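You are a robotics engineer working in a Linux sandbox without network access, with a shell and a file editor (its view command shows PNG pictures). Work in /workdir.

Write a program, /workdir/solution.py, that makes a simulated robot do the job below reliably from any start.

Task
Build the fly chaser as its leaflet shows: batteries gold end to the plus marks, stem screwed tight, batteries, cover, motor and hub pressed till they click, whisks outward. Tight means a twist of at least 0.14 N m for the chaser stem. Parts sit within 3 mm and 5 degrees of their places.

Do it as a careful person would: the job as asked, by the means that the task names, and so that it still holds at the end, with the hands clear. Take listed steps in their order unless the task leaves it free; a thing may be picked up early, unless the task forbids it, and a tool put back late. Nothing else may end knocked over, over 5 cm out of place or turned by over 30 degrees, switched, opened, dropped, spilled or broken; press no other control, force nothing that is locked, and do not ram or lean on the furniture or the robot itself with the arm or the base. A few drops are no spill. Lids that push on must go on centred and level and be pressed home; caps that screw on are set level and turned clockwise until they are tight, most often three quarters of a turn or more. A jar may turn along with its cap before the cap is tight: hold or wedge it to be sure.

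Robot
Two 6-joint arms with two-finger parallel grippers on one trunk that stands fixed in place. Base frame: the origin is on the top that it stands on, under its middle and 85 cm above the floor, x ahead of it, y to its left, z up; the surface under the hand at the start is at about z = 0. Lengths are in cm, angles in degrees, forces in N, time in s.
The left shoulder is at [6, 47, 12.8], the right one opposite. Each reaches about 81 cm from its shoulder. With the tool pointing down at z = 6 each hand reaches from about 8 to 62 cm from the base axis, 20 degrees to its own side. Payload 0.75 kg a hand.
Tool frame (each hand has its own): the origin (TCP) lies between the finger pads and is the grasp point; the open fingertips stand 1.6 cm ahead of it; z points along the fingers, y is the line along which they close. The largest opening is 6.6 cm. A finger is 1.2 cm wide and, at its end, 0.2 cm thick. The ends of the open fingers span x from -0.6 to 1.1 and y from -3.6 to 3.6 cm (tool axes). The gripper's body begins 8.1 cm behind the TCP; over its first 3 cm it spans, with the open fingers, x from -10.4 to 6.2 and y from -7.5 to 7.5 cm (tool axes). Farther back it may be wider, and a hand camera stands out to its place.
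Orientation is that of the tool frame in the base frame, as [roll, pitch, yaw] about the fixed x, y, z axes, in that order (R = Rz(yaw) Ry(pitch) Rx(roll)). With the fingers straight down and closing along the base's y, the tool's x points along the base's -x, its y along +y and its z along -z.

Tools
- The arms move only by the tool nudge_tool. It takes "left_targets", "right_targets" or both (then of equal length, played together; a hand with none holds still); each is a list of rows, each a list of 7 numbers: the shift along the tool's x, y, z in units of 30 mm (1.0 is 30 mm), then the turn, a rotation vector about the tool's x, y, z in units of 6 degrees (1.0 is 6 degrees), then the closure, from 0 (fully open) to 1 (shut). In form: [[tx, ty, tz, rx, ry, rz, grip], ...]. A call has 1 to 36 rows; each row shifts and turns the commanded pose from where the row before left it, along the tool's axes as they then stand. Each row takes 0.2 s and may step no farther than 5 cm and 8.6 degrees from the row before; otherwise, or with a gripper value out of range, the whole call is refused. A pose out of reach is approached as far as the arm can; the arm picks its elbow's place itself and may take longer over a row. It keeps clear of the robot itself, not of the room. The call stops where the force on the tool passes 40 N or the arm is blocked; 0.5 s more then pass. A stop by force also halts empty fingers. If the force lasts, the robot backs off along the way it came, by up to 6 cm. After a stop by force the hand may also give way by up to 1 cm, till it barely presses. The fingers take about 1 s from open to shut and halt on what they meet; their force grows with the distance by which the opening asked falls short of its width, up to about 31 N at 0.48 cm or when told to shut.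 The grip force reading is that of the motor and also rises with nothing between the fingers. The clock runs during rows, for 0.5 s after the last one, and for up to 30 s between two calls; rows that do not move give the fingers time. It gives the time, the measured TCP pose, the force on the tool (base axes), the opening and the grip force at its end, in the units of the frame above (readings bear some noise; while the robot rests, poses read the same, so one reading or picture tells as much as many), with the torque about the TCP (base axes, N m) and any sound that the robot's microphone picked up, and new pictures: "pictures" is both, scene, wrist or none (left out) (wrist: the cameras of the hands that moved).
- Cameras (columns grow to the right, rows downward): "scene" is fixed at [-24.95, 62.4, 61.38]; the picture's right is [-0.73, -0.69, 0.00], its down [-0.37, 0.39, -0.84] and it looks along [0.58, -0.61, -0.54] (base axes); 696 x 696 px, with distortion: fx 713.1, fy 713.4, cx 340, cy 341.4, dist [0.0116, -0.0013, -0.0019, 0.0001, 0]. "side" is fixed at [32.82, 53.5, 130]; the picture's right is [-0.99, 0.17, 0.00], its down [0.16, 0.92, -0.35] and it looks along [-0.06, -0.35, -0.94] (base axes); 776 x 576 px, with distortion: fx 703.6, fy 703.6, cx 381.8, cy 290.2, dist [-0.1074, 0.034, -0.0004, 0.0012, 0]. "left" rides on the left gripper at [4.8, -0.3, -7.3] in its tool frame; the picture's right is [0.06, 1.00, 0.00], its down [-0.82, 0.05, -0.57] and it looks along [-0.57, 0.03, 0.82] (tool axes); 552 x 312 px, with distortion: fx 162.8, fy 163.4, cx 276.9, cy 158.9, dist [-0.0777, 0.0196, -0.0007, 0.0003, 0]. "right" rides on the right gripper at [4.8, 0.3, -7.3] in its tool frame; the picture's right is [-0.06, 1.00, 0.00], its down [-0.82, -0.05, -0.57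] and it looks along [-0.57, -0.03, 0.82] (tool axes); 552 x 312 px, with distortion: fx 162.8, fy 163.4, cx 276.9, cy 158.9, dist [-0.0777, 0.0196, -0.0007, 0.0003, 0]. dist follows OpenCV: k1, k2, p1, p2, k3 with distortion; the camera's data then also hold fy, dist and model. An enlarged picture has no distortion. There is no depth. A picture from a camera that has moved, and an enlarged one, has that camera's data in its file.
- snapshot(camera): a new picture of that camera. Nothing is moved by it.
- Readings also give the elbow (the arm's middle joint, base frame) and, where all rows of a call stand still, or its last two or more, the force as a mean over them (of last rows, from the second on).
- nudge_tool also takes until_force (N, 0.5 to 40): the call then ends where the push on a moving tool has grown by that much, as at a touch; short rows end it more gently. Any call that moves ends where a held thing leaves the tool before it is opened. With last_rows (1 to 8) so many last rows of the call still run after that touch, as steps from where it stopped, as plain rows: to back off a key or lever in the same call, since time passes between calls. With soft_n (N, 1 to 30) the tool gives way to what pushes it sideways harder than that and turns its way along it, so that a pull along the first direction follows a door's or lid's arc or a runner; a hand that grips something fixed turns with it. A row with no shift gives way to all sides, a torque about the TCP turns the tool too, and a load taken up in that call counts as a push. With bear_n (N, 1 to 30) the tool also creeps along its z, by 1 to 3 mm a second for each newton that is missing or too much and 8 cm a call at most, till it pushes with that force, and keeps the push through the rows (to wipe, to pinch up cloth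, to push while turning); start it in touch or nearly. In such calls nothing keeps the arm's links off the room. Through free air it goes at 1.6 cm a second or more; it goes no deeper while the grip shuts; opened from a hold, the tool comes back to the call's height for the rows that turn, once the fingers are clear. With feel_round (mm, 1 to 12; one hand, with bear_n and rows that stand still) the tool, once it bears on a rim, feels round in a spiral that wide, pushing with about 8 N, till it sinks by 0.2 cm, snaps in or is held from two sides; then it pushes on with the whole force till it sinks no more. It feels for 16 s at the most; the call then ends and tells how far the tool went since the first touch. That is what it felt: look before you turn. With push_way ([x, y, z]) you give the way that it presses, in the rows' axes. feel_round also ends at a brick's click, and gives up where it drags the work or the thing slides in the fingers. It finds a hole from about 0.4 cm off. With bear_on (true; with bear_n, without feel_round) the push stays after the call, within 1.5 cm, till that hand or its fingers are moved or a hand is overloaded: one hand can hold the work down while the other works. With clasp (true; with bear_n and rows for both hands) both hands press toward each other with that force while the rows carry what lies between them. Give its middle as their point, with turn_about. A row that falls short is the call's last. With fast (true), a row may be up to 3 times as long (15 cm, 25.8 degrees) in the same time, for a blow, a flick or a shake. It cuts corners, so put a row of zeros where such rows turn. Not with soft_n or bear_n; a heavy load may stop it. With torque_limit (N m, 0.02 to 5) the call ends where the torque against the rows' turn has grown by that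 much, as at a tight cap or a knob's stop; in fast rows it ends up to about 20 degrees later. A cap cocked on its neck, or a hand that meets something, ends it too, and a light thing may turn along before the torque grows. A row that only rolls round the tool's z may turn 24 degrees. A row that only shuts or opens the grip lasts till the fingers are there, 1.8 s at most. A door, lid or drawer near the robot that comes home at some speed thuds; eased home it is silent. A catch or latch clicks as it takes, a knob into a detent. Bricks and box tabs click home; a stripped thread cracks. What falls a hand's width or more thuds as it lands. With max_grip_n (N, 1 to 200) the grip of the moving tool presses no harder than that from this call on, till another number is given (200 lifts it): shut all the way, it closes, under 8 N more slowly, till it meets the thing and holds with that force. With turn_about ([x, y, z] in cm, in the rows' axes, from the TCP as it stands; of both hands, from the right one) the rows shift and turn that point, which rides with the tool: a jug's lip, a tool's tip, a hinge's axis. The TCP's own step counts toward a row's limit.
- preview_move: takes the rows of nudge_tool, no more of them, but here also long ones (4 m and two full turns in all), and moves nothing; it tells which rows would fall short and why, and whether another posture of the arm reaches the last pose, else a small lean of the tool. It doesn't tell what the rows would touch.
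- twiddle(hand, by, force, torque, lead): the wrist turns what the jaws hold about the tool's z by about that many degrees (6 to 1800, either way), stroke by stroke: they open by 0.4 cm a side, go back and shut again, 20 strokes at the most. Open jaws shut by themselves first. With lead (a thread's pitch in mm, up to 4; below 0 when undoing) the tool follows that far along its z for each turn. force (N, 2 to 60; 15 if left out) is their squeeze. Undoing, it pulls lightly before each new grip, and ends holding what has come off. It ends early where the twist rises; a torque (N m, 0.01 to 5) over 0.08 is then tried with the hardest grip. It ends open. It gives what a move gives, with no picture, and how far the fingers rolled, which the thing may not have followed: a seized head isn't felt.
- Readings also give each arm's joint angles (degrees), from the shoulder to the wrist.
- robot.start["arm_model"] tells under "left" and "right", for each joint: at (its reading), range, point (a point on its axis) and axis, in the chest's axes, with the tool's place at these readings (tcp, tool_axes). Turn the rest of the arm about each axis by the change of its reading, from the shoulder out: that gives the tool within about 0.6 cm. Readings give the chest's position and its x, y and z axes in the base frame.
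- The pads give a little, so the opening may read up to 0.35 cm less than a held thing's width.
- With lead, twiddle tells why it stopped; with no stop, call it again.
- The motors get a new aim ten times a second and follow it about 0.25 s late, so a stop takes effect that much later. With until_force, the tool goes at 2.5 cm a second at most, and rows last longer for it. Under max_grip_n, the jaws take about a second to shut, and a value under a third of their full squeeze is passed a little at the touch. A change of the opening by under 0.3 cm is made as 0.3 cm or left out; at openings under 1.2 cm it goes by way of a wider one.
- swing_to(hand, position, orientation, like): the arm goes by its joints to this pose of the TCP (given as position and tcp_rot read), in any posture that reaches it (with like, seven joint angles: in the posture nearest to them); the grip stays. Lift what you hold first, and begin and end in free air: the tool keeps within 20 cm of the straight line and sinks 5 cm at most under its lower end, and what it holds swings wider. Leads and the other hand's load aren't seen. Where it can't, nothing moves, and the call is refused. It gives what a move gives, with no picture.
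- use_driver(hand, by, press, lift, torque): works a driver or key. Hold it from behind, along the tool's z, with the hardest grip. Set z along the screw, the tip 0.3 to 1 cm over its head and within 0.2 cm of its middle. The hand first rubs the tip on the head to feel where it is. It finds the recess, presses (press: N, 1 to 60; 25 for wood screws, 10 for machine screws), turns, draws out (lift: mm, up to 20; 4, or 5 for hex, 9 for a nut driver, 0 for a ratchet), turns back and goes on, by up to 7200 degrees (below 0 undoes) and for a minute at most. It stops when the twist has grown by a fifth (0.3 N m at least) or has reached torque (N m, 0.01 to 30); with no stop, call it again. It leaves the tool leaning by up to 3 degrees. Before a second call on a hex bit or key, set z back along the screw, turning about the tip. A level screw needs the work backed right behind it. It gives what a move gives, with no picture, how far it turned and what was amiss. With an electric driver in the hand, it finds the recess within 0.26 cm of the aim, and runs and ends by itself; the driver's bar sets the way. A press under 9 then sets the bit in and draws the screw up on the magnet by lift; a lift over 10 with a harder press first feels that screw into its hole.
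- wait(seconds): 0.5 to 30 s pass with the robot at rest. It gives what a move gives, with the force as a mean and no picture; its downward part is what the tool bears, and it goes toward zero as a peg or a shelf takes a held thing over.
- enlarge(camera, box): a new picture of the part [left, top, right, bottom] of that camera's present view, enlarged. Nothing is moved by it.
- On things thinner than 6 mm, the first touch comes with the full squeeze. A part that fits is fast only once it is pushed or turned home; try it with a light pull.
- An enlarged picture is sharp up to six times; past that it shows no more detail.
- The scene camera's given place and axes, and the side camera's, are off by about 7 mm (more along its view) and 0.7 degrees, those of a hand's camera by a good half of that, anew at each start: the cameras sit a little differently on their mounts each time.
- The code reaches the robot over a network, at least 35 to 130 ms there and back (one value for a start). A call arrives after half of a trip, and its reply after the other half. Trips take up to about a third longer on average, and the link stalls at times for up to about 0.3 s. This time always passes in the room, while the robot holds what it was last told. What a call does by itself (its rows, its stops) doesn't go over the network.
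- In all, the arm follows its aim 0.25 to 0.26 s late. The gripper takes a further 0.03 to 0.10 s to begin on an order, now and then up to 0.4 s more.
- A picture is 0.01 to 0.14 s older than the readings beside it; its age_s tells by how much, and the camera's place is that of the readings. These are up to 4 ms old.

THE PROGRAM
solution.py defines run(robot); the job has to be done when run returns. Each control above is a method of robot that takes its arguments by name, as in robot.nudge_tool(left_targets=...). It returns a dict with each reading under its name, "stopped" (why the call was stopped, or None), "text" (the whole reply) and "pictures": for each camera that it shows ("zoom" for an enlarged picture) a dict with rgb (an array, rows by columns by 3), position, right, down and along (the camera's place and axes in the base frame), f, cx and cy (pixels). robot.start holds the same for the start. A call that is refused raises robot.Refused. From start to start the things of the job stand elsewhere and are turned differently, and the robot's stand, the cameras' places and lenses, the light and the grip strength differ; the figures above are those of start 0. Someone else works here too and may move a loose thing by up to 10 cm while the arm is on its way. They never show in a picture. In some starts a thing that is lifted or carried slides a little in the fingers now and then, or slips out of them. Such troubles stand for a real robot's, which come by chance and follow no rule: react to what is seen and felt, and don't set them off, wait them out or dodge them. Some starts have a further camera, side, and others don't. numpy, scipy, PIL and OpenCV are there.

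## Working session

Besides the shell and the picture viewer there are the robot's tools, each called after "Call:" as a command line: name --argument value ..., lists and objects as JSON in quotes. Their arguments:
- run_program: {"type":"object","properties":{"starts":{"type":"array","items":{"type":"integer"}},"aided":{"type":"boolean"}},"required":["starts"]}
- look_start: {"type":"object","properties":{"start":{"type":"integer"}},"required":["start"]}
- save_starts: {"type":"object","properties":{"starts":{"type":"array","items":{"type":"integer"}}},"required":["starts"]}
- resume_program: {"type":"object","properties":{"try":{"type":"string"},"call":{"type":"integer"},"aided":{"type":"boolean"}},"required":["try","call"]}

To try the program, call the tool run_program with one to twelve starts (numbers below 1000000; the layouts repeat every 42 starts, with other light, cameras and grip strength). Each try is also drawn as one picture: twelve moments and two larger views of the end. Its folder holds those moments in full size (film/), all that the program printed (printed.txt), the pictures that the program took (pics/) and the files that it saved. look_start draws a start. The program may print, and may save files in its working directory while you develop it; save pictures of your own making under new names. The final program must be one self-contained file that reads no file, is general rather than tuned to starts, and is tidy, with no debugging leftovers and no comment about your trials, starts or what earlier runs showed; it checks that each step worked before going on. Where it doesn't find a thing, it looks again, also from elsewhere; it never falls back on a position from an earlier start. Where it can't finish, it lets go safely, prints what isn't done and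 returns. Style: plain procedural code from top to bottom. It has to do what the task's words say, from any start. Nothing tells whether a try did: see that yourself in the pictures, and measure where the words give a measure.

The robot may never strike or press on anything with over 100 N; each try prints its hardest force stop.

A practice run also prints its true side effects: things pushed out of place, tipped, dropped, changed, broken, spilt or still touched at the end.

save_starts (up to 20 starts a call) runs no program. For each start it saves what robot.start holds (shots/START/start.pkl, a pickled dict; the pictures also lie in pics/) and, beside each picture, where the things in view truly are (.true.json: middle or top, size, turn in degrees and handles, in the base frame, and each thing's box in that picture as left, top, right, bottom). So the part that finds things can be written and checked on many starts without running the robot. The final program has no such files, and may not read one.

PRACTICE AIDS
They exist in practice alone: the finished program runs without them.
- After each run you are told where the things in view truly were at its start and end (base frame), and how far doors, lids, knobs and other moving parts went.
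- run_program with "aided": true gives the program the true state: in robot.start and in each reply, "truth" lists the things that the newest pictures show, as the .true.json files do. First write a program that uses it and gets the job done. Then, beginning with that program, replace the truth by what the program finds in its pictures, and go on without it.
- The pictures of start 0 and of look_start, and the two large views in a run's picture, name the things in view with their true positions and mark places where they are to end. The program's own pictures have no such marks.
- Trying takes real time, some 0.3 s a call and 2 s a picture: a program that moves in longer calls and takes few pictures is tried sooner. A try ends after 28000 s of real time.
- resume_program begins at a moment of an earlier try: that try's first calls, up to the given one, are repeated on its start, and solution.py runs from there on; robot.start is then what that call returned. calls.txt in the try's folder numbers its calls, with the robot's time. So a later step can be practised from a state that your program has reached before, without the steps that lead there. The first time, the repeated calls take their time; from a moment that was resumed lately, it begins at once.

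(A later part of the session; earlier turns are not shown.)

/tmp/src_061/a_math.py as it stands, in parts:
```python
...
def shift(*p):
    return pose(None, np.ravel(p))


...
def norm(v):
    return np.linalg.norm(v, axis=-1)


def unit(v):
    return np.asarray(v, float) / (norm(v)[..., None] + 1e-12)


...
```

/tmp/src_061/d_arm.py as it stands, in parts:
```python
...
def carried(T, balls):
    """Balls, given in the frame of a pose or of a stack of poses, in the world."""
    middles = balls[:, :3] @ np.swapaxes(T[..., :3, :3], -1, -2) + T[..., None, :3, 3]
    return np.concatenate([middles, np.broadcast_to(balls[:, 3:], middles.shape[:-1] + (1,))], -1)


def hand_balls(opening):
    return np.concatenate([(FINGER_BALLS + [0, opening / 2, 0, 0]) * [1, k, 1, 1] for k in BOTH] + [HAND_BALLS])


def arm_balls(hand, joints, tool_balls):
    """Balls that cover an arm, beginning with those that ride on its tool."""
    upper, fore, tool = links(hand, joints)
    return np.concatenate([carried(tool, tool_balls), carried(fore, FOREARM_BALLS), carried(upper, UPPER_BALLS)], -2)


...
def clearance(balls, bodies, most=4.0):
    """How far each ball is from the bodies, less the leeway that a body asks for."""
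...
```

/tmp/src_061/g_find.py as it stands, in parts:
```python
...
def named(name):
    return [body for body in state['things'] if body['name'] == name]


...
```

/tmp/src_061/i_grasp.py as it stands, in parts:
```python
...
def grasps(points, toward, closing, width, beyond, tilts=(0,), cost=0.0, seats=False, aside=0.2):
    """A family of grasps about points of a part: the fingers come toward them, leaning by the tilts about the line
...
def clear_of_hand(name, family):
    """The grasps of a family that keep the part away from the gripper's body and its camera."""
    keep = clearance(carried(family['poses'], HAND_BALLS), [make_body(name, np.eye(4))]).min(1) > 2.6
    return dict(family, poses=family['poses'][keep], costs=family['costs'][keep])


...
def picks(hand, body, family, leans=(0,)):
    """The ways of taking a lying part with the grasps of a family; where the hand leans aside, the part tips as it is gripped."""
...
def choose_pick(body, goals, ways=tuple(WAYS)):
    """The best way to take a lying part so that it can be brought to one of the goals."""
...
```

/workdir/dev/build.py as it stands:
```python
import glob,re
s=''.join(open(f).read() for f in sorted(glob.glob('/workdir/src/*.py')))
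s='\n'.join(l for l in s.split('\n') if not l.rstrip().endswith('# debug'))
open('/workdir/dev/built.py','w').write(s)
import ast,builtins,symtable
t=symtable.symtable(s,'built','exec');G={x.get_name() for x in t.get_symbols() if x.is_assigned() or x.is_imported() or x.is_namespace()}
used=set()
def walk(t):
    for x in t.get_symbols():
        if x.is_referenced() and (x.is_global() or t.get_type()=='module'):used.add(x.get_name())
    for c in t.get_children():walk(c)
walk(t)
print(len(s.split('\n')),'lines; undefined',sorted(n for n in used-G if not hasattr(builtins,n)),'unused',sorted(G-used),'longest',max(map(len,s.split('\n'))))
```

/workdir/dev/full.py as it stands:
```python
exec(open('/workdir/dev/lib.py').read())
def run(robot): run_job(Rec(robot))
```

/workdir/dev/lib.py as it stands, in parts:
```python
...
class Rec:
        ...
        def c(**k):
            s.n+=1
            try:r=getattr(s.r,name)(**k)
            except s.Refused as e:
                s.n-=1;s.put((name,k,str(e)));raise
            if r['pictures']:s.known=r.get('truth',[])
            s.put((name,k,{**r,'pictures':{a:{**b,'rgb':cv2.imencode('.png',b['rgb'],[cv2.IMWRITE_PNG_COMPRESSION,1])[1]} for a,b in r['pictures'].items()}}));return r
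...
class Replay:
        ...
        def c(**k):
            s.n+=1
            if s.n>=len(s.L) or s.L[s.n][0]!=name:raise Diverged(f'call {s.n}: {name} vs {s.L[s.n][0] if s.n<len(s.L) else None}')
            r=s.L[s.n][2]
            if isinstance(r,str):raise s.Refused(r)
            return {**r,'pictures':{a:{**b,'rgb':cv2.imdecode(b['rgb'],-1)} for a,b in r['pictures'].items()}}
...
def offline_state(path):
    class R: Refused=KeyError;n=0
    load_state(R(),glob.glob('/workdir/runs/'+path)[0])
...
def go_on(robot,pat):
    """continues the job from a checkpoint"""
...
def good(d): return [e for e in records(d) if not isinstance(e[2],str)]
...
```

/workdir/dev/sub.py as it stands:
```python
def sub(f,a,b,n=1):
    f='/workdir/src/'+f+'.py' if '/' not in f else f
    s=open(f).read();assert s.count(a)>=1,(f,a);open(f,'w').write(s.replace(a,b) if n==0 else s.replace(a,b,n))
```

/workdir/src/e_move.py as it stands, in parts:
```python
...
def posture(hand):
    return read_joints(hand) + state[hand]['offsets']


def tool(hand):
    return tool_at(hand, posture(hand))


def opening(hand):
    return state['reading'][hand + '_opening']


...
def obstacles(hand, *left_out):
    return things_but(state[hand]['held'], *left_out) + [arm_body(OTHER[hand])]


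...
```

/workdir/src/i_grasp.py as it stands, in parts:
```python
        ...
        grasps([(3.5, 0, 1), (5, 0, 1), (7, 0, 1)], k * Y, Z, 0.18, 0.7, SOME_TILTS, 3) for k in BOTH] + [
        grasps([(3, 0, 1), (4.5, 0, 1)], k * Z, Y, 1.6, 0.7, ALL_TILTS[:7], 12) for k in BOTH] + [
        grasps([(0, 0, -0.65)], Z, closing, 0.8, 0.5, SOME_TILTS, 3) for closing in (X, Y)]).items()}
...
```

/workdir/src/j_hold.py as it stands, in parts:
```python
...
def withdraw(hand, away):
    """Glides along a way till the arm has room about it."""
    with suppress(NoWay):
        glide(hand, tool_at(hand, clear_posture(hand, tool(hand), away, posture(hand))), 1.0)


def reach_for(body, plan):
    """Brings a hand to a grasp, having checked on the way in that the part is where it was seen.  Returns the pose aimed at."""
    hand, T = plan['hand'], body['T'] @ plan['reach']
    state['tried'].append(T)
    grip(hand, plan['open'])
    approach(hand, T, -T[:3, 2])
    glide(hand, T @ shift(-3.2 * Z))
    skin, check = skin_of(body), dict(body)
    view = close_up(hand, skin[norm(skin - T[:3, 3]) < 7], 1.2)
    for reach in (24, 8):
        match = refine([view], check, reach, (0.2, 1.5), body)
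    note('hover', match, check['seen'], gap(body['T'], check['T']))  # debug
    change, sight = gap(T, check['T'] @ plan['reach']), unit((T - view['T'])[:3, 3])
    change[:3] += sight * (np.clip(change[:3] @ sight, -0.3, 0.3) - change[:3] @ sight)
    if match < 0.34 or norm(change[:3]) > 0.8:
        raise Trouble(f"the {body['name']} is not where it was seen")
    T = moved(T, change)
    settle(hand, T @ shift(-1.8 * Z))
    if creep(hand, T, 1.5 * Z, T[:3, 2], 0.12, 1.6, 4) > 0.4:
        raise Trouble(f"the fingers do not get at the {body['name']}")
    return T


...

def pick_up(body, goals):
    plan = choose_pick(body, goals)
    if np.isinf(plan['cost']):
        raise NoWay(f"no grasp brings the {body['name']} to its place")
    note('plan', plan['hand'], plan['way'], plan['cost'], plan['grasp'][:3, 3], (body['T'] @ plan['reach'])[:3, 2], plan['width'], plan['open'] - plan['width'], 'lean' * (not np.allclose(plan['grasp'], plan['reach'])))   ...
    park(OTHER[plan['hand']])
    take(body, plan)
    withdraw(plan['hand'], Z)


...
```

View /tmp/m.jpg

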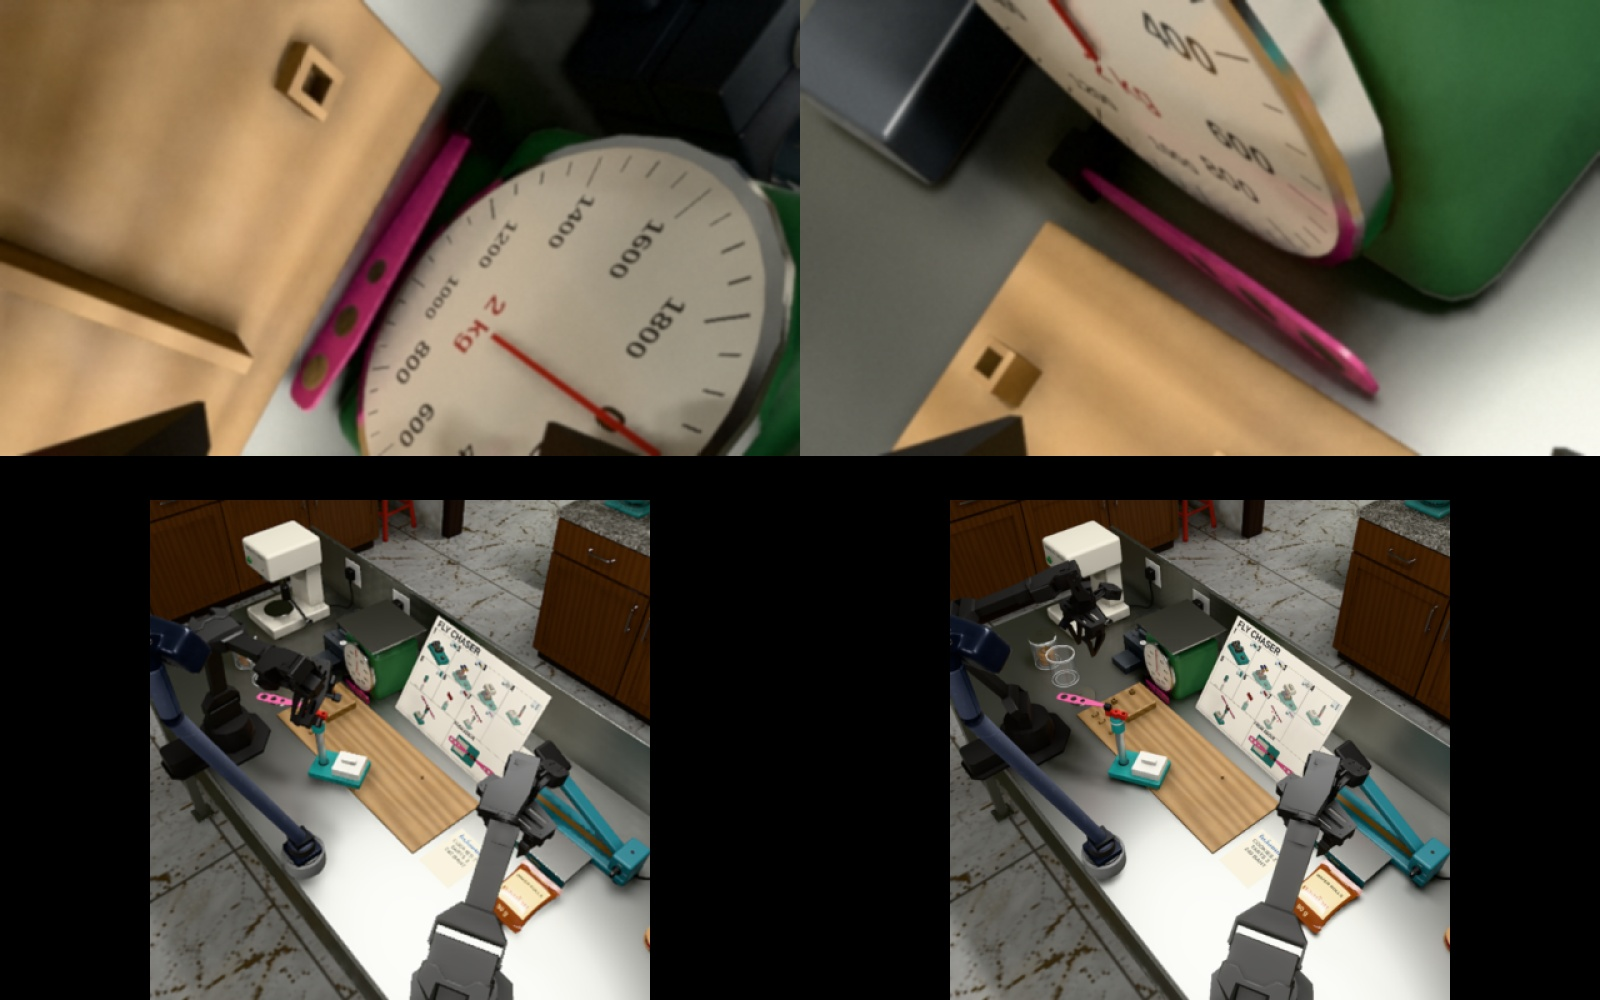

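```bash
cd /workdir && cat dev/off.py | head -60; cat > /tmp/c.py <<'E'
exec(open('/workdir/dev/lib.py').read())
offline_state('061_start21/ck_0911*')
w=[b for b in named('whisk') if not b.get('fixed')][0]
w['T']=pickle.load(open('/tmp/wT.pkl','rb'))
hub=named('hub')[0];goals=[hub['T']@STEPS[-1][1]]
for x in (2,3.5,5,7,9,11,12.5):
  for k in BOTH:
    fam=clear_of_hand('whisk',grasps([(x, 0, 1)], k * Y, Z, 0.18, 0.7, ALL_TILTS+(60,-60), 3))
    for lean in (0,12,24,30,-12,-24,-30):
        P=sorted(picks('left',w,fam,(lean*0.999,)),key=lambda p:p['cost'])
        if P:print(x,k,lean,len(P),round(P[0]['cost'],1),(w['T']@P[0]['reach'])[:3,2],P[0]['open'])
E
python3 /tmp/c.py
```

```text
exec(open('/workdir/dev/lib.py').read())
def run(robot): run_job(robot)
11 -1 24 2 34.5 [ 0.44  0.45 -0.78] 0.98
11 -1 -24 1 33.8 [ 0.44  0.45 -0.78] 0.98
12.5 -1 0 1 15.5 [ 0.05  0.7  -0.71] 0.98
12.5 -1 12 1 26.1 [ 0.27  0.79 -0.54] 0.98
12.5 -1 24 2 31.2 [ 0.44  0.45 -0.78] 0.98
12.5 -1 30 4 37.1 [ 0.53  0.42 -0.74] 0.98
12.5 -1 -12 2 24.2 [ 0.26  0.66 -0.7 ] 1.98
12.5 -1 -24 2 31.0 [ 0.44  0.45 -0.78] 0.98
12.5 -1 -30 3 36.4 [ 0.53  0.42 -0.74] 0.98
```

```bash
cd /workdir && cat > /tmp/e.py <<'E'
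exec(open('/workdir/dev/sub.py').read())
sub('i_grasp',"        grasps([(3, 0, 1), (4.5, 0, 1)], k * Z,","        grasps([(9, 0, 1), (11, 0, 1), (12.6, 0, 1)], k * Y, Z, 0.18, 0.9, ALL_TILTS, 10) for k in BOTH] + [\n        grasps([(3, 0, 1), (4.5, 0, 1)], k * Z,")
E
python3 /tmp/e.py; cat > /tmp/c.py <<'E'
exec(open('/workdir/dev/lib.py').read())
offline_state('061_start21/ck_0911*')
w=[b for b in named('whisk') if not b.get('fixed')][0]
w['T']=pickle.load(open('/tmp/wT.pkl','rb'))
hub=named('hub')[0];goals=[hub['T']@STEPS[-1][1]]
t=time.time();p=choose_pick(w,goals);print(p,time.time()-t)
E
python3 /tmp/c.py; cat > solution.py <<'E'
exec(open('/workdir/dev/lib.py').read())
def run(robot): go_on(robot,'061_start21/ck_0911*')
E
```

```text
{'hand': 'left', 'cost': np.float64(58.06941099465732), 'grasp': array([[-0.67,  0.  , -0.74, 13.4 ],
       [ 0.74,  0.  , -0.67,  0.45],
       [ 0.  , -1.  ,  0.  ,  1.  ],
       [ 0.  ,  0.  ,  0.  ,  1.  ]]), 'reach': array([[-0.67,  0.  , -0.74, 13.4 ],
       [ 0.74,  0.  , -0.67,  0.45],
       [ 0.  , -1.  ,  0.  ,  1.  ],
       [ 0.  ,  0.  ,  0.  ,  1.  ]]), 'open': np.float64(0.98), 'width': 0.18, 'seats': False, 'way': 'two handovers'} 3.167788505554199
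```

Call:
resume_program --try "061_start21" --call 911 --aided true

```text
start 21: the program ran to its end; ended at 1221 s after 163 calls; force stops 2, the hardest at 42 N; side effects: none; picture: runs/063_start21/film.png
truly, at the start (base frame, cm): fly chaser base middle [22.3, 16.8, 2.9], turned 123.0 degrees; pink fly whisk middle [31.5, 34.1, 2.4], turned -102.0 degrees; pink fly whisk middle [45.9, 40.4, 1.2], turned -95.0 degrees; chaser battery middle [34.6, 52.6, 0.7], turned -32.0 degrees; chaser battery middle [14.8, 31.3, 0.7], turned 105.0 degrees; battery cover middle [26.0, 1.9, 2.8], turned 81.0 degrees; chaser stem middle [37.7, 1.0, 7.5], turned 90.0 degrees; motor head middle [41.9, -2.7, 2.4], turned 121.0 degrees; red rotor hub middle [29.5, -6.6, 1.6], turned -179.0 degrees; impulse bag sealer film dial middle [49.9, -49.5, 5.6], turned to 0.0 degrees (shut 0.0, open 90.0); wafer rolls bag middle [31.9, -38.9, 1.3]; impulse bag sealer press arm middle [55.0, -31.4, 13.2], turned to -24.0 degrees (shut -24.0, open 0.0); impulse bag sealer middle [50.0, -35.0, 4.3], turned -90.0 degrees; ribbon reel middle [47.0, -65.0, 1.1], turned 90.0 degrees; market dial scale pan middle [55.2, 40.2, 20.3], slid to 0.0 (shut 0.0, open 1.6); order card middle [28.0, -22.0, 0.0], turned -90.0 degrees
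truly, at the end (base frame, cm): fly chaser base middle [22.3, 16.9, 2.9], turned 122.0 degrees; pink fly whisk middle [15.5, 28.3, 21.4], turned 120.0 degrees; pink fly whisk middle [24.2, 13.3, 21.4], turned -60.0 degrees; chaser battery middle [22.5, 13.5, 4.1], turned 122.0 degrees; chaser battery middle [25.2, 15.3, 4.1], turned 123.0 degrees; battery cover middle [23.9, 14.3, 5.0], turned -58.0 degrees; chaser stem middle [19.8, 20.8, 10.1], turned -77.0 degrees; motor head middle [19.8, 20.8, 18.3], turned -121.0 degrees; red rotor hub middle [19.8, 20.8, 20.7], turned 120.0 degrees; wafer rolls bag middle [31.9, -38.9, 1.3]; market dial scale pan middle [55.7, 40.7, 20.3], slid to -0.0 (shut 0.0, open 1.6); cookie can lid middle [26.5, 53.5, 0.2], turned 90.0 degrees; order card middle [28.0, -22.0, 0.0], turned -90.0 degrees; impulse bag sealer press arm middle [55.0, -31.4, 13.2], turned to -24.0 degrees (shut -24.0, open 0.0); empty cookie can middle [27.0, 64.0, 5.0], turned 90.0 degrees; small parts board middle [32.2, 16.0, 1.6], turned -90.0 degrees
truly, parts that move: impulse bag sealer film dial turns from 0 (shut) to 90 (open) degrees: 0 at the start, 0 to 0 on the way, 0 at the end; impulse bag sealer press arm turns from -24 (shut) to 0 (open) degrees: -24 at the start, -24 to -24 on the way, -24 at the end; market dial scale pan slides from 0 (shut) to 16 (open) mm: 0 at the start, 0 to 0 on the way, -0 at the end; label printer print button slides from 0 (shut) to 2 (open) mm: -0 at the start, -0 to -0 on the way, -0 at the end; label printer roll cover turns from 0 (shut) to 100 (open) degrees: -0 at the start, -0 to -0 on the way, -0 at the end
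```

```bash
cd /workdir; cat runs/063_start21/log.txt | cut -c1-260; cat runs/063_start21/printed.txt
```

```text
920 lying 0.62
920 whisk    m0.62 d[ 0.45 -0.12  0.12] yaw 0 tilt 89/90
920   by board 0.76 [-0.05 -0.01 -0.06 -0.01 -0.01  0.  ]
920 misfit [ 10.96 -37.65 -18.55] 89.69
920 plan left two handovers 58.79 [13.74  0.75  1.  ] [ 0.05  0.7  -0.71] 0.18 1.8 
925 hover 0.95 96 [-0.04 -0.27  0.71 -6.39 -1.73  0.21]
942 creep 197:3,8/0 189:4,12/0 182:2,6/2 174:3,6/2 169:0,7/2 148:4,-2/1 145:3,-2/3 127:3,0/3 106:6,-1/3 84:9,-2/3 82:7,-1/4 63:-6,2/3 44:-6,-2/4 40:-7,-2/4 13:-5,-2/3 [-0.07 -0.03 -0.04]
943 shut 0.08 33.2
947 held 0.86 [  0.41  -0.04  -0.33  -1.79 -11.29  -1.58]
947 carry left two handovers 31.19
947 meet 31.19 [3.7  0.88 1.  ] [ 0. -1.  0.]
953 held 0.88 [-1.68 -0.02  0.16  0.48  0.82 -0.24]
961 held 0.67 [ 0.17  0.02 -0.33  0.4   8.27  0.15]
966 hover 0.92 109 [ 0.    0.04 -0.14  1.47 -0.94 -0.72]
980 creep 165:-11,9/0 158:1,-2/0 145:-3,0/1 121:9,5/0 120:7,1/0 119:8,-7/2 109:-3,-17/2 96:3,-12/3 76:2,0/1 68:10,-3/4 48:8,6/4 40:12,-5/3 21:2,-6/3 [-0.08  0.01 -0.04]
981 shut 0.08 32.7
988 held 0.85 [ 0.04 -0.02 -0.02  3.94  5.33  0.8 ]
988 carry right handover 13.29
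988 meet 13.29 [0.2  0.   1.78] [ 0.  0. -1.]
992 held 0.9 [ 0.06 -0.03 -0.12  3.01  4.37  0.14]
1000 held 0.87 [ -0.23  -0.07   0.18  -8.16 -10.07  -0.66]
1005 hover 0.91 90 [ 0.17 -0.01  0.13 -0.4   0.82 -0.25]
1016 creep 191:8,10/0 183:0,20/0 152:0,7/0 135:-6,4/0 111:-5,3/0 84:5,6/1 60:-3,-5/0 44:4,-3/1 39:5,3/1 22:-1,5/1 [0.02 0.04 0.01]
1017 shut 1.28 33.1
1025 held 0.89 [-0.21  0.01  0.12  0.98 -0.08 -0.59]
1025 carry left direct 0.04
1029 held 0.9 [ 0.12 -0.02 -0.14 -0.15  0.48  0.05]
1032 cmp 0.89 0.73 held [-0.15  0.03  0.25 -0.73  2.51 -0.15] on [-0.02 -0.04  0.09  0.01  0.15  0.97]
1039 cmp 0.78 0.73 held [ 0.03 -0.01 -0.07 -0.04 -2.11  0.14] on [ 0.02  0.01 -0.14  1.38  0.53  0.17]
1043 cmp 0.8 0.79 held [ 0.07 -0.02 -0.07  0.27  0.44 -0.12] on [-0.01  0.02  0.07 -0.08  0.04 -0.26]
1046 creep 61:8,3/0 42:5,4/0 21:6,6/0 [ 0.05  0.04 -0.  ]
1050 creep 80:4,6/0 54:-4,13/0 23:-2,5/0 12:-4,5/0 [-0.    0.02  0.06]
1053 cmp 0.83 0.76 held [ 0.01  0.01 -0.05  0.11 -1.2   0.43] on [-0.04  0.03  0.08 -0.49 -0.33  0.04]
1053 misfit [-0.08 -0.02  0.58] 0.41
1056 creep 58:-7,7/0 34:-8,7/0 11:-5,8/-3 [-0.06  0.09 -0.02]
1069 lying 0.72
1069 whisk    m0.72 d[ 0.33 -0.11  0.08] yaw 0 tilt 3/3
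1069   by hub 0.7 [ 0.   -0.   -0.12  0.2  -0.31  0.72]
1069 misfit [-0.1   0.02  0.09] 3.0
1069 HOME whisk [([15.5, 28.3, 21.4], 120.0, 3), ([24.2, 13.3, 21.4], -60.0, 3)]
1074 END base[22.3, 16.9, 2.9]/122/0 cover[23.9, 14.3, 5.0]/-58/0 stem[19.8, 20.8, 10.1]/-77/0 motor[19.8, 20.8, 18.3]/-121/0 hub[19.8, 20.8, 20.7]/120/0 whisk[15.5, 28.3, 21.4]/120/3 whisk[24.2, 13.3, 21.4]/-60/3
```

```bash
cd /workdir && cat > /tmp/c.py <<'E'
exec(open('/workdir/dev/lib.py').read())
L=good('/workdir/runs/063_start21')
offline_state('061_start21/ck_0911*')
sc=named('scale')[0]
for k,(n,a,r) in enumerate(L[:45]):
    if k==0:continue
    th=[t['centre'] for t in r.get('truth',[]) if 'scale' in t['name']] if r['pictures'] else ''
    if 'left_position' in r:
        state['reading']=r
        B=arm_balls('left',posture('left'),hand_balls(opening('left')));c=clearance(B,[sc],6)
        print(911+k,n,r['left_position'],r['left_force'],'room',round(float(c.min()),2),c.argmin()-FINGERS,th)
    else:print(911+k,n,th)
E
python3 /tmp/c.py
```

```text
912 nudge_tool [7.89, 22.97, 33.55] [0.0, -0.3, 3.5] room 6.0 -72 
913 swing_to [22.69, 24.81, 29.78] [-0.2, -7.1, 2.7] room 6.0 -72 
914 swing_to [37.27, 38.06, 16.06] [5.6, -3.6, 2.1] room 5.02 -12 
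915 wait [37.22, 38.09, 16.0] [5.0, -4.3, 1.3] room 5.06 -12 
916 enlarge [[55.2, 40.2, 20.3], [54.8, 40.2, 8.5]]
917 swing_to [34.18, 34.79, 10.26] [0.9, -0.4, 2.7] room 6.0 -72 
918 swing_to [40.15, 27.88, 13.02] [-4.7, 8.0, -0.1] room 6.0 -72 
919 wait [40.19, 27.87, 13.06] [-6.0, 8.0, -0.1] room 6.0 -72 
920 enlarge [[54.8, 40.2, 8.5], [55.2, 40.2, 20.3]]
921 nudge_tool [40.25, 27.77, 13.17] [-1.9, 2.7, 1.8] room 6.0 -72 
922 swing_to [44.48, 30.17, 6.31] [-7.3, 6.2, 1.7] room 2.14 -29 
923 nudge_tool [44.42, 31.44, 5.02] [1.9, -1.1, 3.0] room 1.56 -33 
924 wait [44.41, 31.46, 4.97] [1.8, -2.4, 1.7] room 1.57 -33 
925 enlarge [[54.8, 40.2, 8.5], [55.2, 40.2, 20.3]]
926 nudge_tool [44.7, 32.67, 4.65] [6.4, -5.6, -3.3] room 0.69 -13 
927 nudge_tool [44.57, 32.85, 4.65] [8.3, -8.5, -3.0] room 0.58 -29 
928 nudge_tool [44.56, 32.87, 4.56] [2.7, -6.1, -1.7] room 0.62 -29 
929 nudge_tool [44.59, 32.97, 4.55] [5.1, -7.7, 0.7] room 0.53 -29 
930 nudge_tool [44.58, 33.02, 4.48] [5.3, -7.2, 0.7] room 0.53 -29 
931 nudge_tool [44.61, 33.04, 4.44] [3.8, -7.7, 0.4] room 0.54 -25 
932 nudge_tool [44.58, 33.25, 4.34] [3.3, -7.9, -0.5] room 0.4 -25 
933 nudge_tool [44.59, 33.27, 4.31] [3.3, -7.4, 1.3] room 0.4 -17 
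934 nudge_tool [44.6, 33.36, 4.16] [3.5, -6.5, 2.2] room 0.36 -9 
935 nudge_tool [44.59, 33.5, 4.0] [3.2, -7.2, 2.6] room 0.33 -9 
936 nudge_tool [44.57, 33.65, 3.83] [2.8, -7.0, 1.6] room 0.25 -9 
937 nudge_tool [44.59, 33.65, 3.81] [1.0, -7.1, 3.7] room 0.25 -9 
938 nudge_tool [44.73, 33.75, 3.65] [0.8, -7.6, 2.1] room 0.15 -9 
939 nudge_tool [44.74, 33.91, 3.54] [-0.5, -6.2, 4.4] room 0.06 -9 
940 nudge_tool [44.75, 33.93, 3.5] [-1.5, -5.3, 4.1] room 0.05 -9 
941 nudge_tool [44.75, 34.1, 3.29] [0.8, -4.4, 3.6] room -0.08 -5 
942 nudge_tool [44.78, 34.19, 3.21] [0.7, -5.2, 3.6] room -0.16 -5 
943 nudge_tool [45.02, 34.96, 3.1] [1.8, -3.0, 3.8] room -0.87 -9 
944 nudge_tool [44.81, 35.0, 6.1] [1.6, -1.6, -13.7] room -0.88 -9 
945 wait [44.82, 35.02, 6.15] [1.0, -0.9, -12.7] room -0.89 -9 
946 enlarge [[55.9, 41.1, 9.0], [57.0, 41.0, 20.8]]
947 enlarge [[55.9, 41.1, 9.0], [57.0, 41.0, 20.8]]
948 swing_to [39.24, 31.88, 13.44] [7.9, -7.3, -1.8] room 2.97 13 
949 swing_to [27.54, 8.2, 19.08] [-5.3, 9.1, -4.0] room 6.0 -72 
950 swing_to [21.82, -2.25, 14.33] [0.2, -1.3, 2.9] room 6.0 -72 
951 wait [21.86, -2.25, 14.29] [0.7, -1.4, 3.8] room 6.0 -72 
952 enlarge []
953 enlarge []
954 nudge_tool [21.86, -2.22, 14.24] [-0.1, -1.4, 3.1] room 6.0 -72 
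955 swing_to [21.86, -2.2, 14.2] [0.4, -0.1, 2.3] room 6.0 -72 
```

```bash
cd /workdir && cat > /tmp/e.py <<'E'
exec(open('/workdir/dev/sub.py').read())
sub('j_hold',"    if match < 0.34 or norm(change[:3]) > 0.8:","    change[3:] /= max(norm(change[3:]) / 2.5, 1)\n    if match < 0.34 or norm(change[:3]) > 0.8:")
sub('j_hold','''def pick_up(body, goals):''','''def way_up(hand):
    """Straight up, unless a slant keeps the gripper's body from rubbing along something."""
    ways = unit([(x, y, 1.5) for x, y in product((0, -1, 1), repeat=2)])
    poses = np.array([[shift(far * way) @ tool(hand) for far in (1, 2, 4)] for way in ways])
    return ways[np.argmax(clearance(carried(poses, HAND_BALLS), obstacles(hand), 1).min(2).mean(1) + 2 * ways[:, 2])]


def pick_up(body, goals):''')
sub('j_hold',"    withdraw(plan['hand'], Z)\n","    withdraw(plan['hand'], way_up(plan['hand']))\n")
E
python3 /tmp/e.py
```

```text
(no output)
```

Call:
resume_program --try "061_start21" --call 911 --aided true

```text
start 21: the program ran to its end; ended at 1294 s after 201 calls; force stops 0; side effects: none; picture: runs/064_start21/film.png
truly, at the start (base frame, cm): fly chaser base middle [22.3, 16.8, 2.9], turned 123.0 degrees; pink fly whisk middle [31.5, 34.1, 2.4], turned -102.0 degrees; pink fly whisk middle [45.9, 40.4, 1.2], turned -95.0 degrees; chaser battery middle [34.6, 52.6, 0.7], turned -32.0 degrees; chaser battery middle [14.8, 31.3, 0.7], turned 105.0 degrees; battery cover middle [26.0, 1.9, 2.8], turned 81.0 degrees; chaser stem middle [37.7, 1.0, 7.5], turned 90.0 degrees; motor head middle [41.9, -2.7, 2.4], turned 121.0 degrees; red rotor hub middle [29.5, -6.6, 1.6], turned -179.0 degrees; impulse bag sealer film dial middle [49.9, -49.5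, 5.6], turned to 0.0 degrees (shut 0.0, open 90.0); wafer rolls bag middle [31.9, -38.9, 1.3]; impulse bag sealer press arm middle [55.0, -31.4, 13.2], turned to -24.0 degrees (shut -24.0, open 0.0); impulse bag sealer middle [50.0, -35.0, 4.3], turned -90.0 degrees; ribbon reel middle [47.0, -65.0, 1.1], turned 90.0 degrees; market dial scale pan middle [55.2, 40.2, 20.3], slid to 0.0 (shut 0.0, open 1.6); order card middle [28.0, -22.0, 0.0], turned -90.0 degrees
truly, at the end (base frame, cm): fly chaser base middle [22.3, 16.9, 2.9], turned 122.0 degrees; pink fly whisk middle [15.5, 28.4, 21.3], turned 120.0 degrees; pink fly whisk middle [24.2, 13.4, 21.6], turned -60.0 degrees; battery cover middle [23.9, 14.3, 5.0], turned -58.0 degrees; chaser stem middle [19.8, 20.8, 10.1], turned -77.0 degrees; motor head middle [19.8, 20.8, 18.3], turned -121.0 degrees; red rotor hub middle [19.8, 20.9, 20.7], turned 120.0 degrees; wafer rolls bag middle [31.9, -38.9, 1.3]; market dial scale pan middle [55.5, 40.9, 20.3], slid to -0.0 (shut 0.0, open 1.6); cookie can lid middle [26.5, 53.5, 0.2], turned 90.0 degrees; order card middle [28.0, -22.0, 0.0], turned -90.0 degrees; impulse bag sealer press arm middle [55.0, -31.4, 13.2], turned to -24.0 degrees (shut -24.0, open 0.0); empty cookie can middle [27.0, 64.0, 5.0], turned 90.0 degrees; small parts board middle [32.2, 16.0, 1.6], turned -90.0 degrees; impulse bag sealer film dial middle [49.9, -49.5, 5.6], turned to 0.0 degrees (shut 0.0, open 90.0); market dial scale middle [55.1, 40.9, 8.5], turned -96.0 degrees
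truly, parts that move: impulse bag sealer film dial turns from 0 (shut) to 90 (open) degrees: 0 at the start, 0 to 0 on the way, 0 at the end; impulse bag sealer press arm turns from -24 (shut) to 0 (open) degrees: -24 at the start, -24 to -24 on the way, -24 at the end; market dial scale pan slides from 0 (shut) to 16 (open) mm: 0 at the start, 0 to 0 on the way, -0 at the end; label printer print button slides from 0 (shut) to 2 (open) mm: -0 at the start, -0 to -0 on the way, -0 at the end; label printer roll cover turns from 0 (shut) to 100 (open) degrees: -0 at the start, -0 to -0 on the way, -0 at the end
whisk: the whisk is not where it was seen
```

```bash
cd /workdir; cat runs/064_start21/log.txt | cut -c1-220 | head -30; cat > /tmp/c.py <<'E'
exec(open('/workdir/dev/lib.py').read())
L=good('/workdir/runs/064_start21')
offline_state('061_start21/ck_0911*')
sc=named('scale')[0]
for k,(n,a,r) in enumerate(L[:80]):
    if k<8:continue
    th=[t['centre'] for t in r.get('truth',[]) if 'pan' in t['name']] if r['pictures'] else ''
    if 'left_position' in r:
        state['reading']=r
        B=arm_balls('left',posture('left'),hand_balls(opening('left')));c=clearance(B,[sc],6)
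        if c.min()<3:print(911+k,n,r['left_position'],r['left_tcp_rot'],r['left_force'],r['left_opening'],'room',round(float(c.min()),2),c.argmin()-FINGERS,B[c.argmin()])
    elif th:print(911+k,n,th)
E
python3 /tmp/c.py
```

```text
920 lying 0.62
920 whisk    m0.62 d[ 0.42 -0.09  0.09] yaw 0 tilt 89/90
920   by board 0.77 [-0.1   0.01 -0.05 -0.   -0.01 -0.02]
920 misfit [ 11.   -37.64 -18.59] 89.65
920 plan left two handovers 60.13 [13.74  0.75  1.  ] [ 0.05  0.7  -0.71] 0.18 1.8 
925 hover 0.95 93 [-0.06 -0.25  0.88 -7.86 -2.26  0.31]
925 TROUBLE the whisk is not where it was seen
938 chaser 0.7 [-0.04  0.07 -0.08  0.09  0.11  0.04]
947 lying 0.62
947 whisk    m0.62 d[ 0.48 -0.11  0.04] yaw 0 tilt 90/90
947   by board 0.81 [ 0.1  -0.05  0.04 -0.02 -0.    0.01]
947 misfit [ 10.85 -37.68 -18.55] 90.34
947 plan left two handovers 72.73 [13.4   0.45  1.  ] [ 0.06  0.7  -0.71] 0.18 0.8 
953 hover 0.92 97 [-0.09 -0.29  0.72 -6.62 -1.47  0.18]
971 creep 191:-7,7/0 173:-3,-1/0 150:11,-1/0 135:7,0/0 133:4,4/1 130:2,8/3 121:3,11/2 110:2,10/3 108:1,9/3 87:1,4/4 86:0,4/5 67:2,6/3 41:5,3/4 33:1,-3/4 11:4,-8/3 -3:-3,-11/4 -3:-3,-11/4 [-0.01 -0.13  0.01]
972 shut 0.08 32.7
976 held 0.88 [-0.39 -0.04 -0.44 -1.66 -7.21 -2.01]
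976 carry left two handovers 33.1
976 meet 33.1 [ 0.   -0.2  -1.73] [0. 0. 1.]
982 held 0.83 [-0.06  0.03  0.31 -0.43 -8.34  0.61]
990 held 0.89 [-0.04 -0.1  -0.24  1.1  17.56 -0.81]
995 hover 0.82 78 [-0.02  0.04  0.02 -1.26 -2.61 -0.21]
1005 creep 177:1,-5/0 152:3,-5/0 141:3,-9/0 109:-3,-1/0 89:-5,3/0 69:-2,0/0 38:4,0/0 18:6,-1/0 [-0.06  0.01  0.02]
1006 shut 0.68 33.2
1013 held 0.81 [ 0.03 -0.1  -0.08  0.37 -1.22  0.21]
1013 carry right handover 17.0
1013 meet 17.0 [0.2  0.   1.78] [ 0.  0. -1.]
1018 held 0.8 [-0.02  0.01  0.02 -0.17  0.2   0.01]
1026 held 0.84 [-0.1   0.01  0.23 -0.28  0.44  0.03]
1034 hover 0.92 59 [ 0.11 -0.16 -0.06 -0.81 -0.39  0.94]
920 enlarge [[55.2, 40.2, 20.3]]
922 swing_to [44.48, 30.23, 6.38] [-178.3, -45.7, 84.8] [-8.0, 6.6, 1.5] 1.96 room 2.12 -29 [46.02 31.13  6.05  0.17]
923 nudge_tool [44.37, 31.36, 5.02] [-178.1, -45.8, 85.1] [1.6, -1.5, 2.6] 1.96 room 1.63 -33 [45.83 32.58  4.3   0.1 ]
924 wait [44.36, 31.38, 4.99] [-178.1, -45.8, 85.0] [1.7, -1.1, 3.2] 1.96 room 1.63 -33 [45.82 32.6   4.27  0.1 ]
925 enlarge [[55.2, 40.2, 20.3]]
926 nudge_tool [44.32, 31.42, 5.02] [-177.9, -45.9, 85.0] [0.4, -0.1, -1.5] 1.96 room 1.58 -33 [45.78 32.64  4.3   0.1 ]
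934 enlarge [[55.2, 40.2, 20.3]]
944 enlarge [[55.2, 40.2, 20.3]]
947 enlarge [[55.2, 40.2, 20.3]]
950 swing_to [44.5, 29.7, 6.61] [-179.3, -45.7, 85.8] [-9.3, 8.1, 0.5] 1.0 room 2.55 -33 [45.5  30.95  5.91  0.1 ]
951 nudge_tool [44.47, 31.74, 4.54] [-178.6, -46.0, 85.1] [8.8, -7.6, -2.6] 1.0 room 1.51 -33 [45.46 32.99  3.84  0.1 ]
952 wait [44.47, 31.76, 4.54] [-178.7, -46.0, 85.1] [8.8, -7.1, -3.2] 1.0 room 1.5 -33 [45.46 33.01  3.84  0.1 ]
953 enlarge [[55.2, 40.2, 20.3]]
954 nudge_tool [44.75, 33.07, 4.15] [-179.8, -43.8, 86.2] [8.7, -6.7, -3.2] 1.0 room 0.6 -25 [45.89 33.62  4.2   0.26]
955 nudge_tool [44.72, 33.28, 4.09] [-179.8, -43.5, 86.3] [9.8, -7.4, -3.4] 1.0 room 0.45 -25 [45.86 33.83  4.14  0.26]
956 nudge_tool [44.59, 33.43, 3.91] [-179.6, -43.5, 86.0] [8.5, -6.9, -2.2] 1.0 room 0.45 -25 [45.73 33.98  3.96  0.26]
957 nudge_tool [44.64, 33.53, 3.8] [-179.7, -43.3, 85.9] [7.7, -6.4, -2.7] 1.0 room 0.43 -21 [45.91 33.63  4.33  0.36]
958 nudge_tool [44.67, 33.51, 3.75] [-179.8, -43.2, 85.9] [5.8, -6.7, -1.1] 0.96 room 0.48 -21 [45.92 33.6   4.28  0.36]
959 nudge_tool [44.69, 33.49, 3.69] [-179.9, -43.1, 85.7] [5.4, -7.6, -0.2] 0.96 room 0.52 -21 [45.94 33.58  4.22  0.36]
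960 nudge_tool [44.68, 33.52, 3.6] [179.8, -43.1, 85.8] [4.8, -7.5, -0.7] 0.98 room 0.54 -21 [45.94 33.61  4.14  0.36]
961 nudge_tool [44.69, 33.6, 3.52] [179.5, -43.3, 86.0] [5.3, -8.1, 0.2] 0.98 room 0.51 -21 [45.94 33.68  4.06  0.36]
962 nudge_tool [44.7, 33.62, 3.52] [179.4, -43.4, 86.0] [1.9, -6.6, 1.1] 0.98 room 0.49 -21 [45.95 33.7   4.06  0.36]
963 nudge_tool [44.71, 33.81, 3.4] [179.3, -43.7, 85.8] [3.8, -8.2, 1.0] 0.98 room 0.4 -9 [46.58 32.16  6.51  0.85]
964 nudge_tool [44.72, 33.81, 3.4] [179.3, -43.7, 85.8] [5.1, -9.7, 1.7] 0.96 room 0.4 -17 [46.13 33.36  4.57  0.5 ]
965 nudge_tool [44.71, 33.92, 3.24] [179.3, -43.6, 85.5] [2.2, -7.6, 0.8] 0.98 room 0.35 -9 [46.57 32.26  6.35  0.85]
966 nudge_tool [44.69, 34.13, 3.07] [179.4, -43.7, 85.4] [2.9, -9.0, 0.3] 1.0 room 0.21 -9 [46.56 32.47  6.18  0.85]
967 nudge_tool [44.74, 34.24, 3.07] [179.1, -43.8, 85.7] [2.3, -8.0, 0.8] 0.96 room 0.11 -9 [46.58 32.57  6.18  0.85]
968 nudge_tool [44.72, 34.44, 2.95] [179.0, -44.0, 85.6] [3.2, -7.4, 1.0] 1.0 room -0.04 -9 [46.58 32.76  6.06  0.85]
969 nudge_tool [44.79, 34.56, 2.88] [178.9, -44.0, 85.7] [2.1, -6.8, 1.9] 0.96 room -0.14 -9 [46.62 32.88  5.99  0.85]
970 nudge_tool [44.79, 34.56, 2.87] [178.9, -43.9, 85.8] [-1.7, -5.1, 3.8] 0.96 room -0.14 -9 [46.62 32.88  5.98  0.85]
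971 nudge_tool [44.78, 34.57, 2.79] [178.9, -43.7, 86.0] [-2.7, -2.6, 2.2] 1.0 room -0.15 -9 [46.64 32.92  5.91  0.85]
972 nudge_tool [45.05, 35.14, 2.79] [178.6, -43.6, 86.7] [3.1, -3.7, 3.2] 0.08 room -0.74 -9 [46.46 33.55  5.9   0.85]
973 nudge_tool [38.49, 35.14, 12.62] [178.7, -43.7, 87.1] [7.6, -5.4, -1.2] 0.08 room 0.68 13 [44.19 28.81 20.07  1.7 ]
974 wait [38.46, 35.15, 12.65] [178.8, -43.7, 87.0] [7.9, -5.0, -1.7] 0.08 room 0.69 13 [44.16 28.81 20.1   1.7 ]
975 enlarge [[55.5, 40.9, 20.3]]
976 enlarge [[55.5, 40.9, 20.3]]
981 enlarge [[55.5, 40.9, 20.3]]
982 enlarge [[55.5, 40.9, 20.3]]
987 enlarge [[55.5, 40.9, 20.3]]
990 enlarge [[55.5, 40.9, 20.3]]
```

```bash
cd /workdir && cp dev/full.py solution.py && python3 dev/build.py && cp -r src /tmp/src_064
```

```text
2298 lines; undefined [] unused ['clear_of_hand', 'heading', 'run'] longest 148
```

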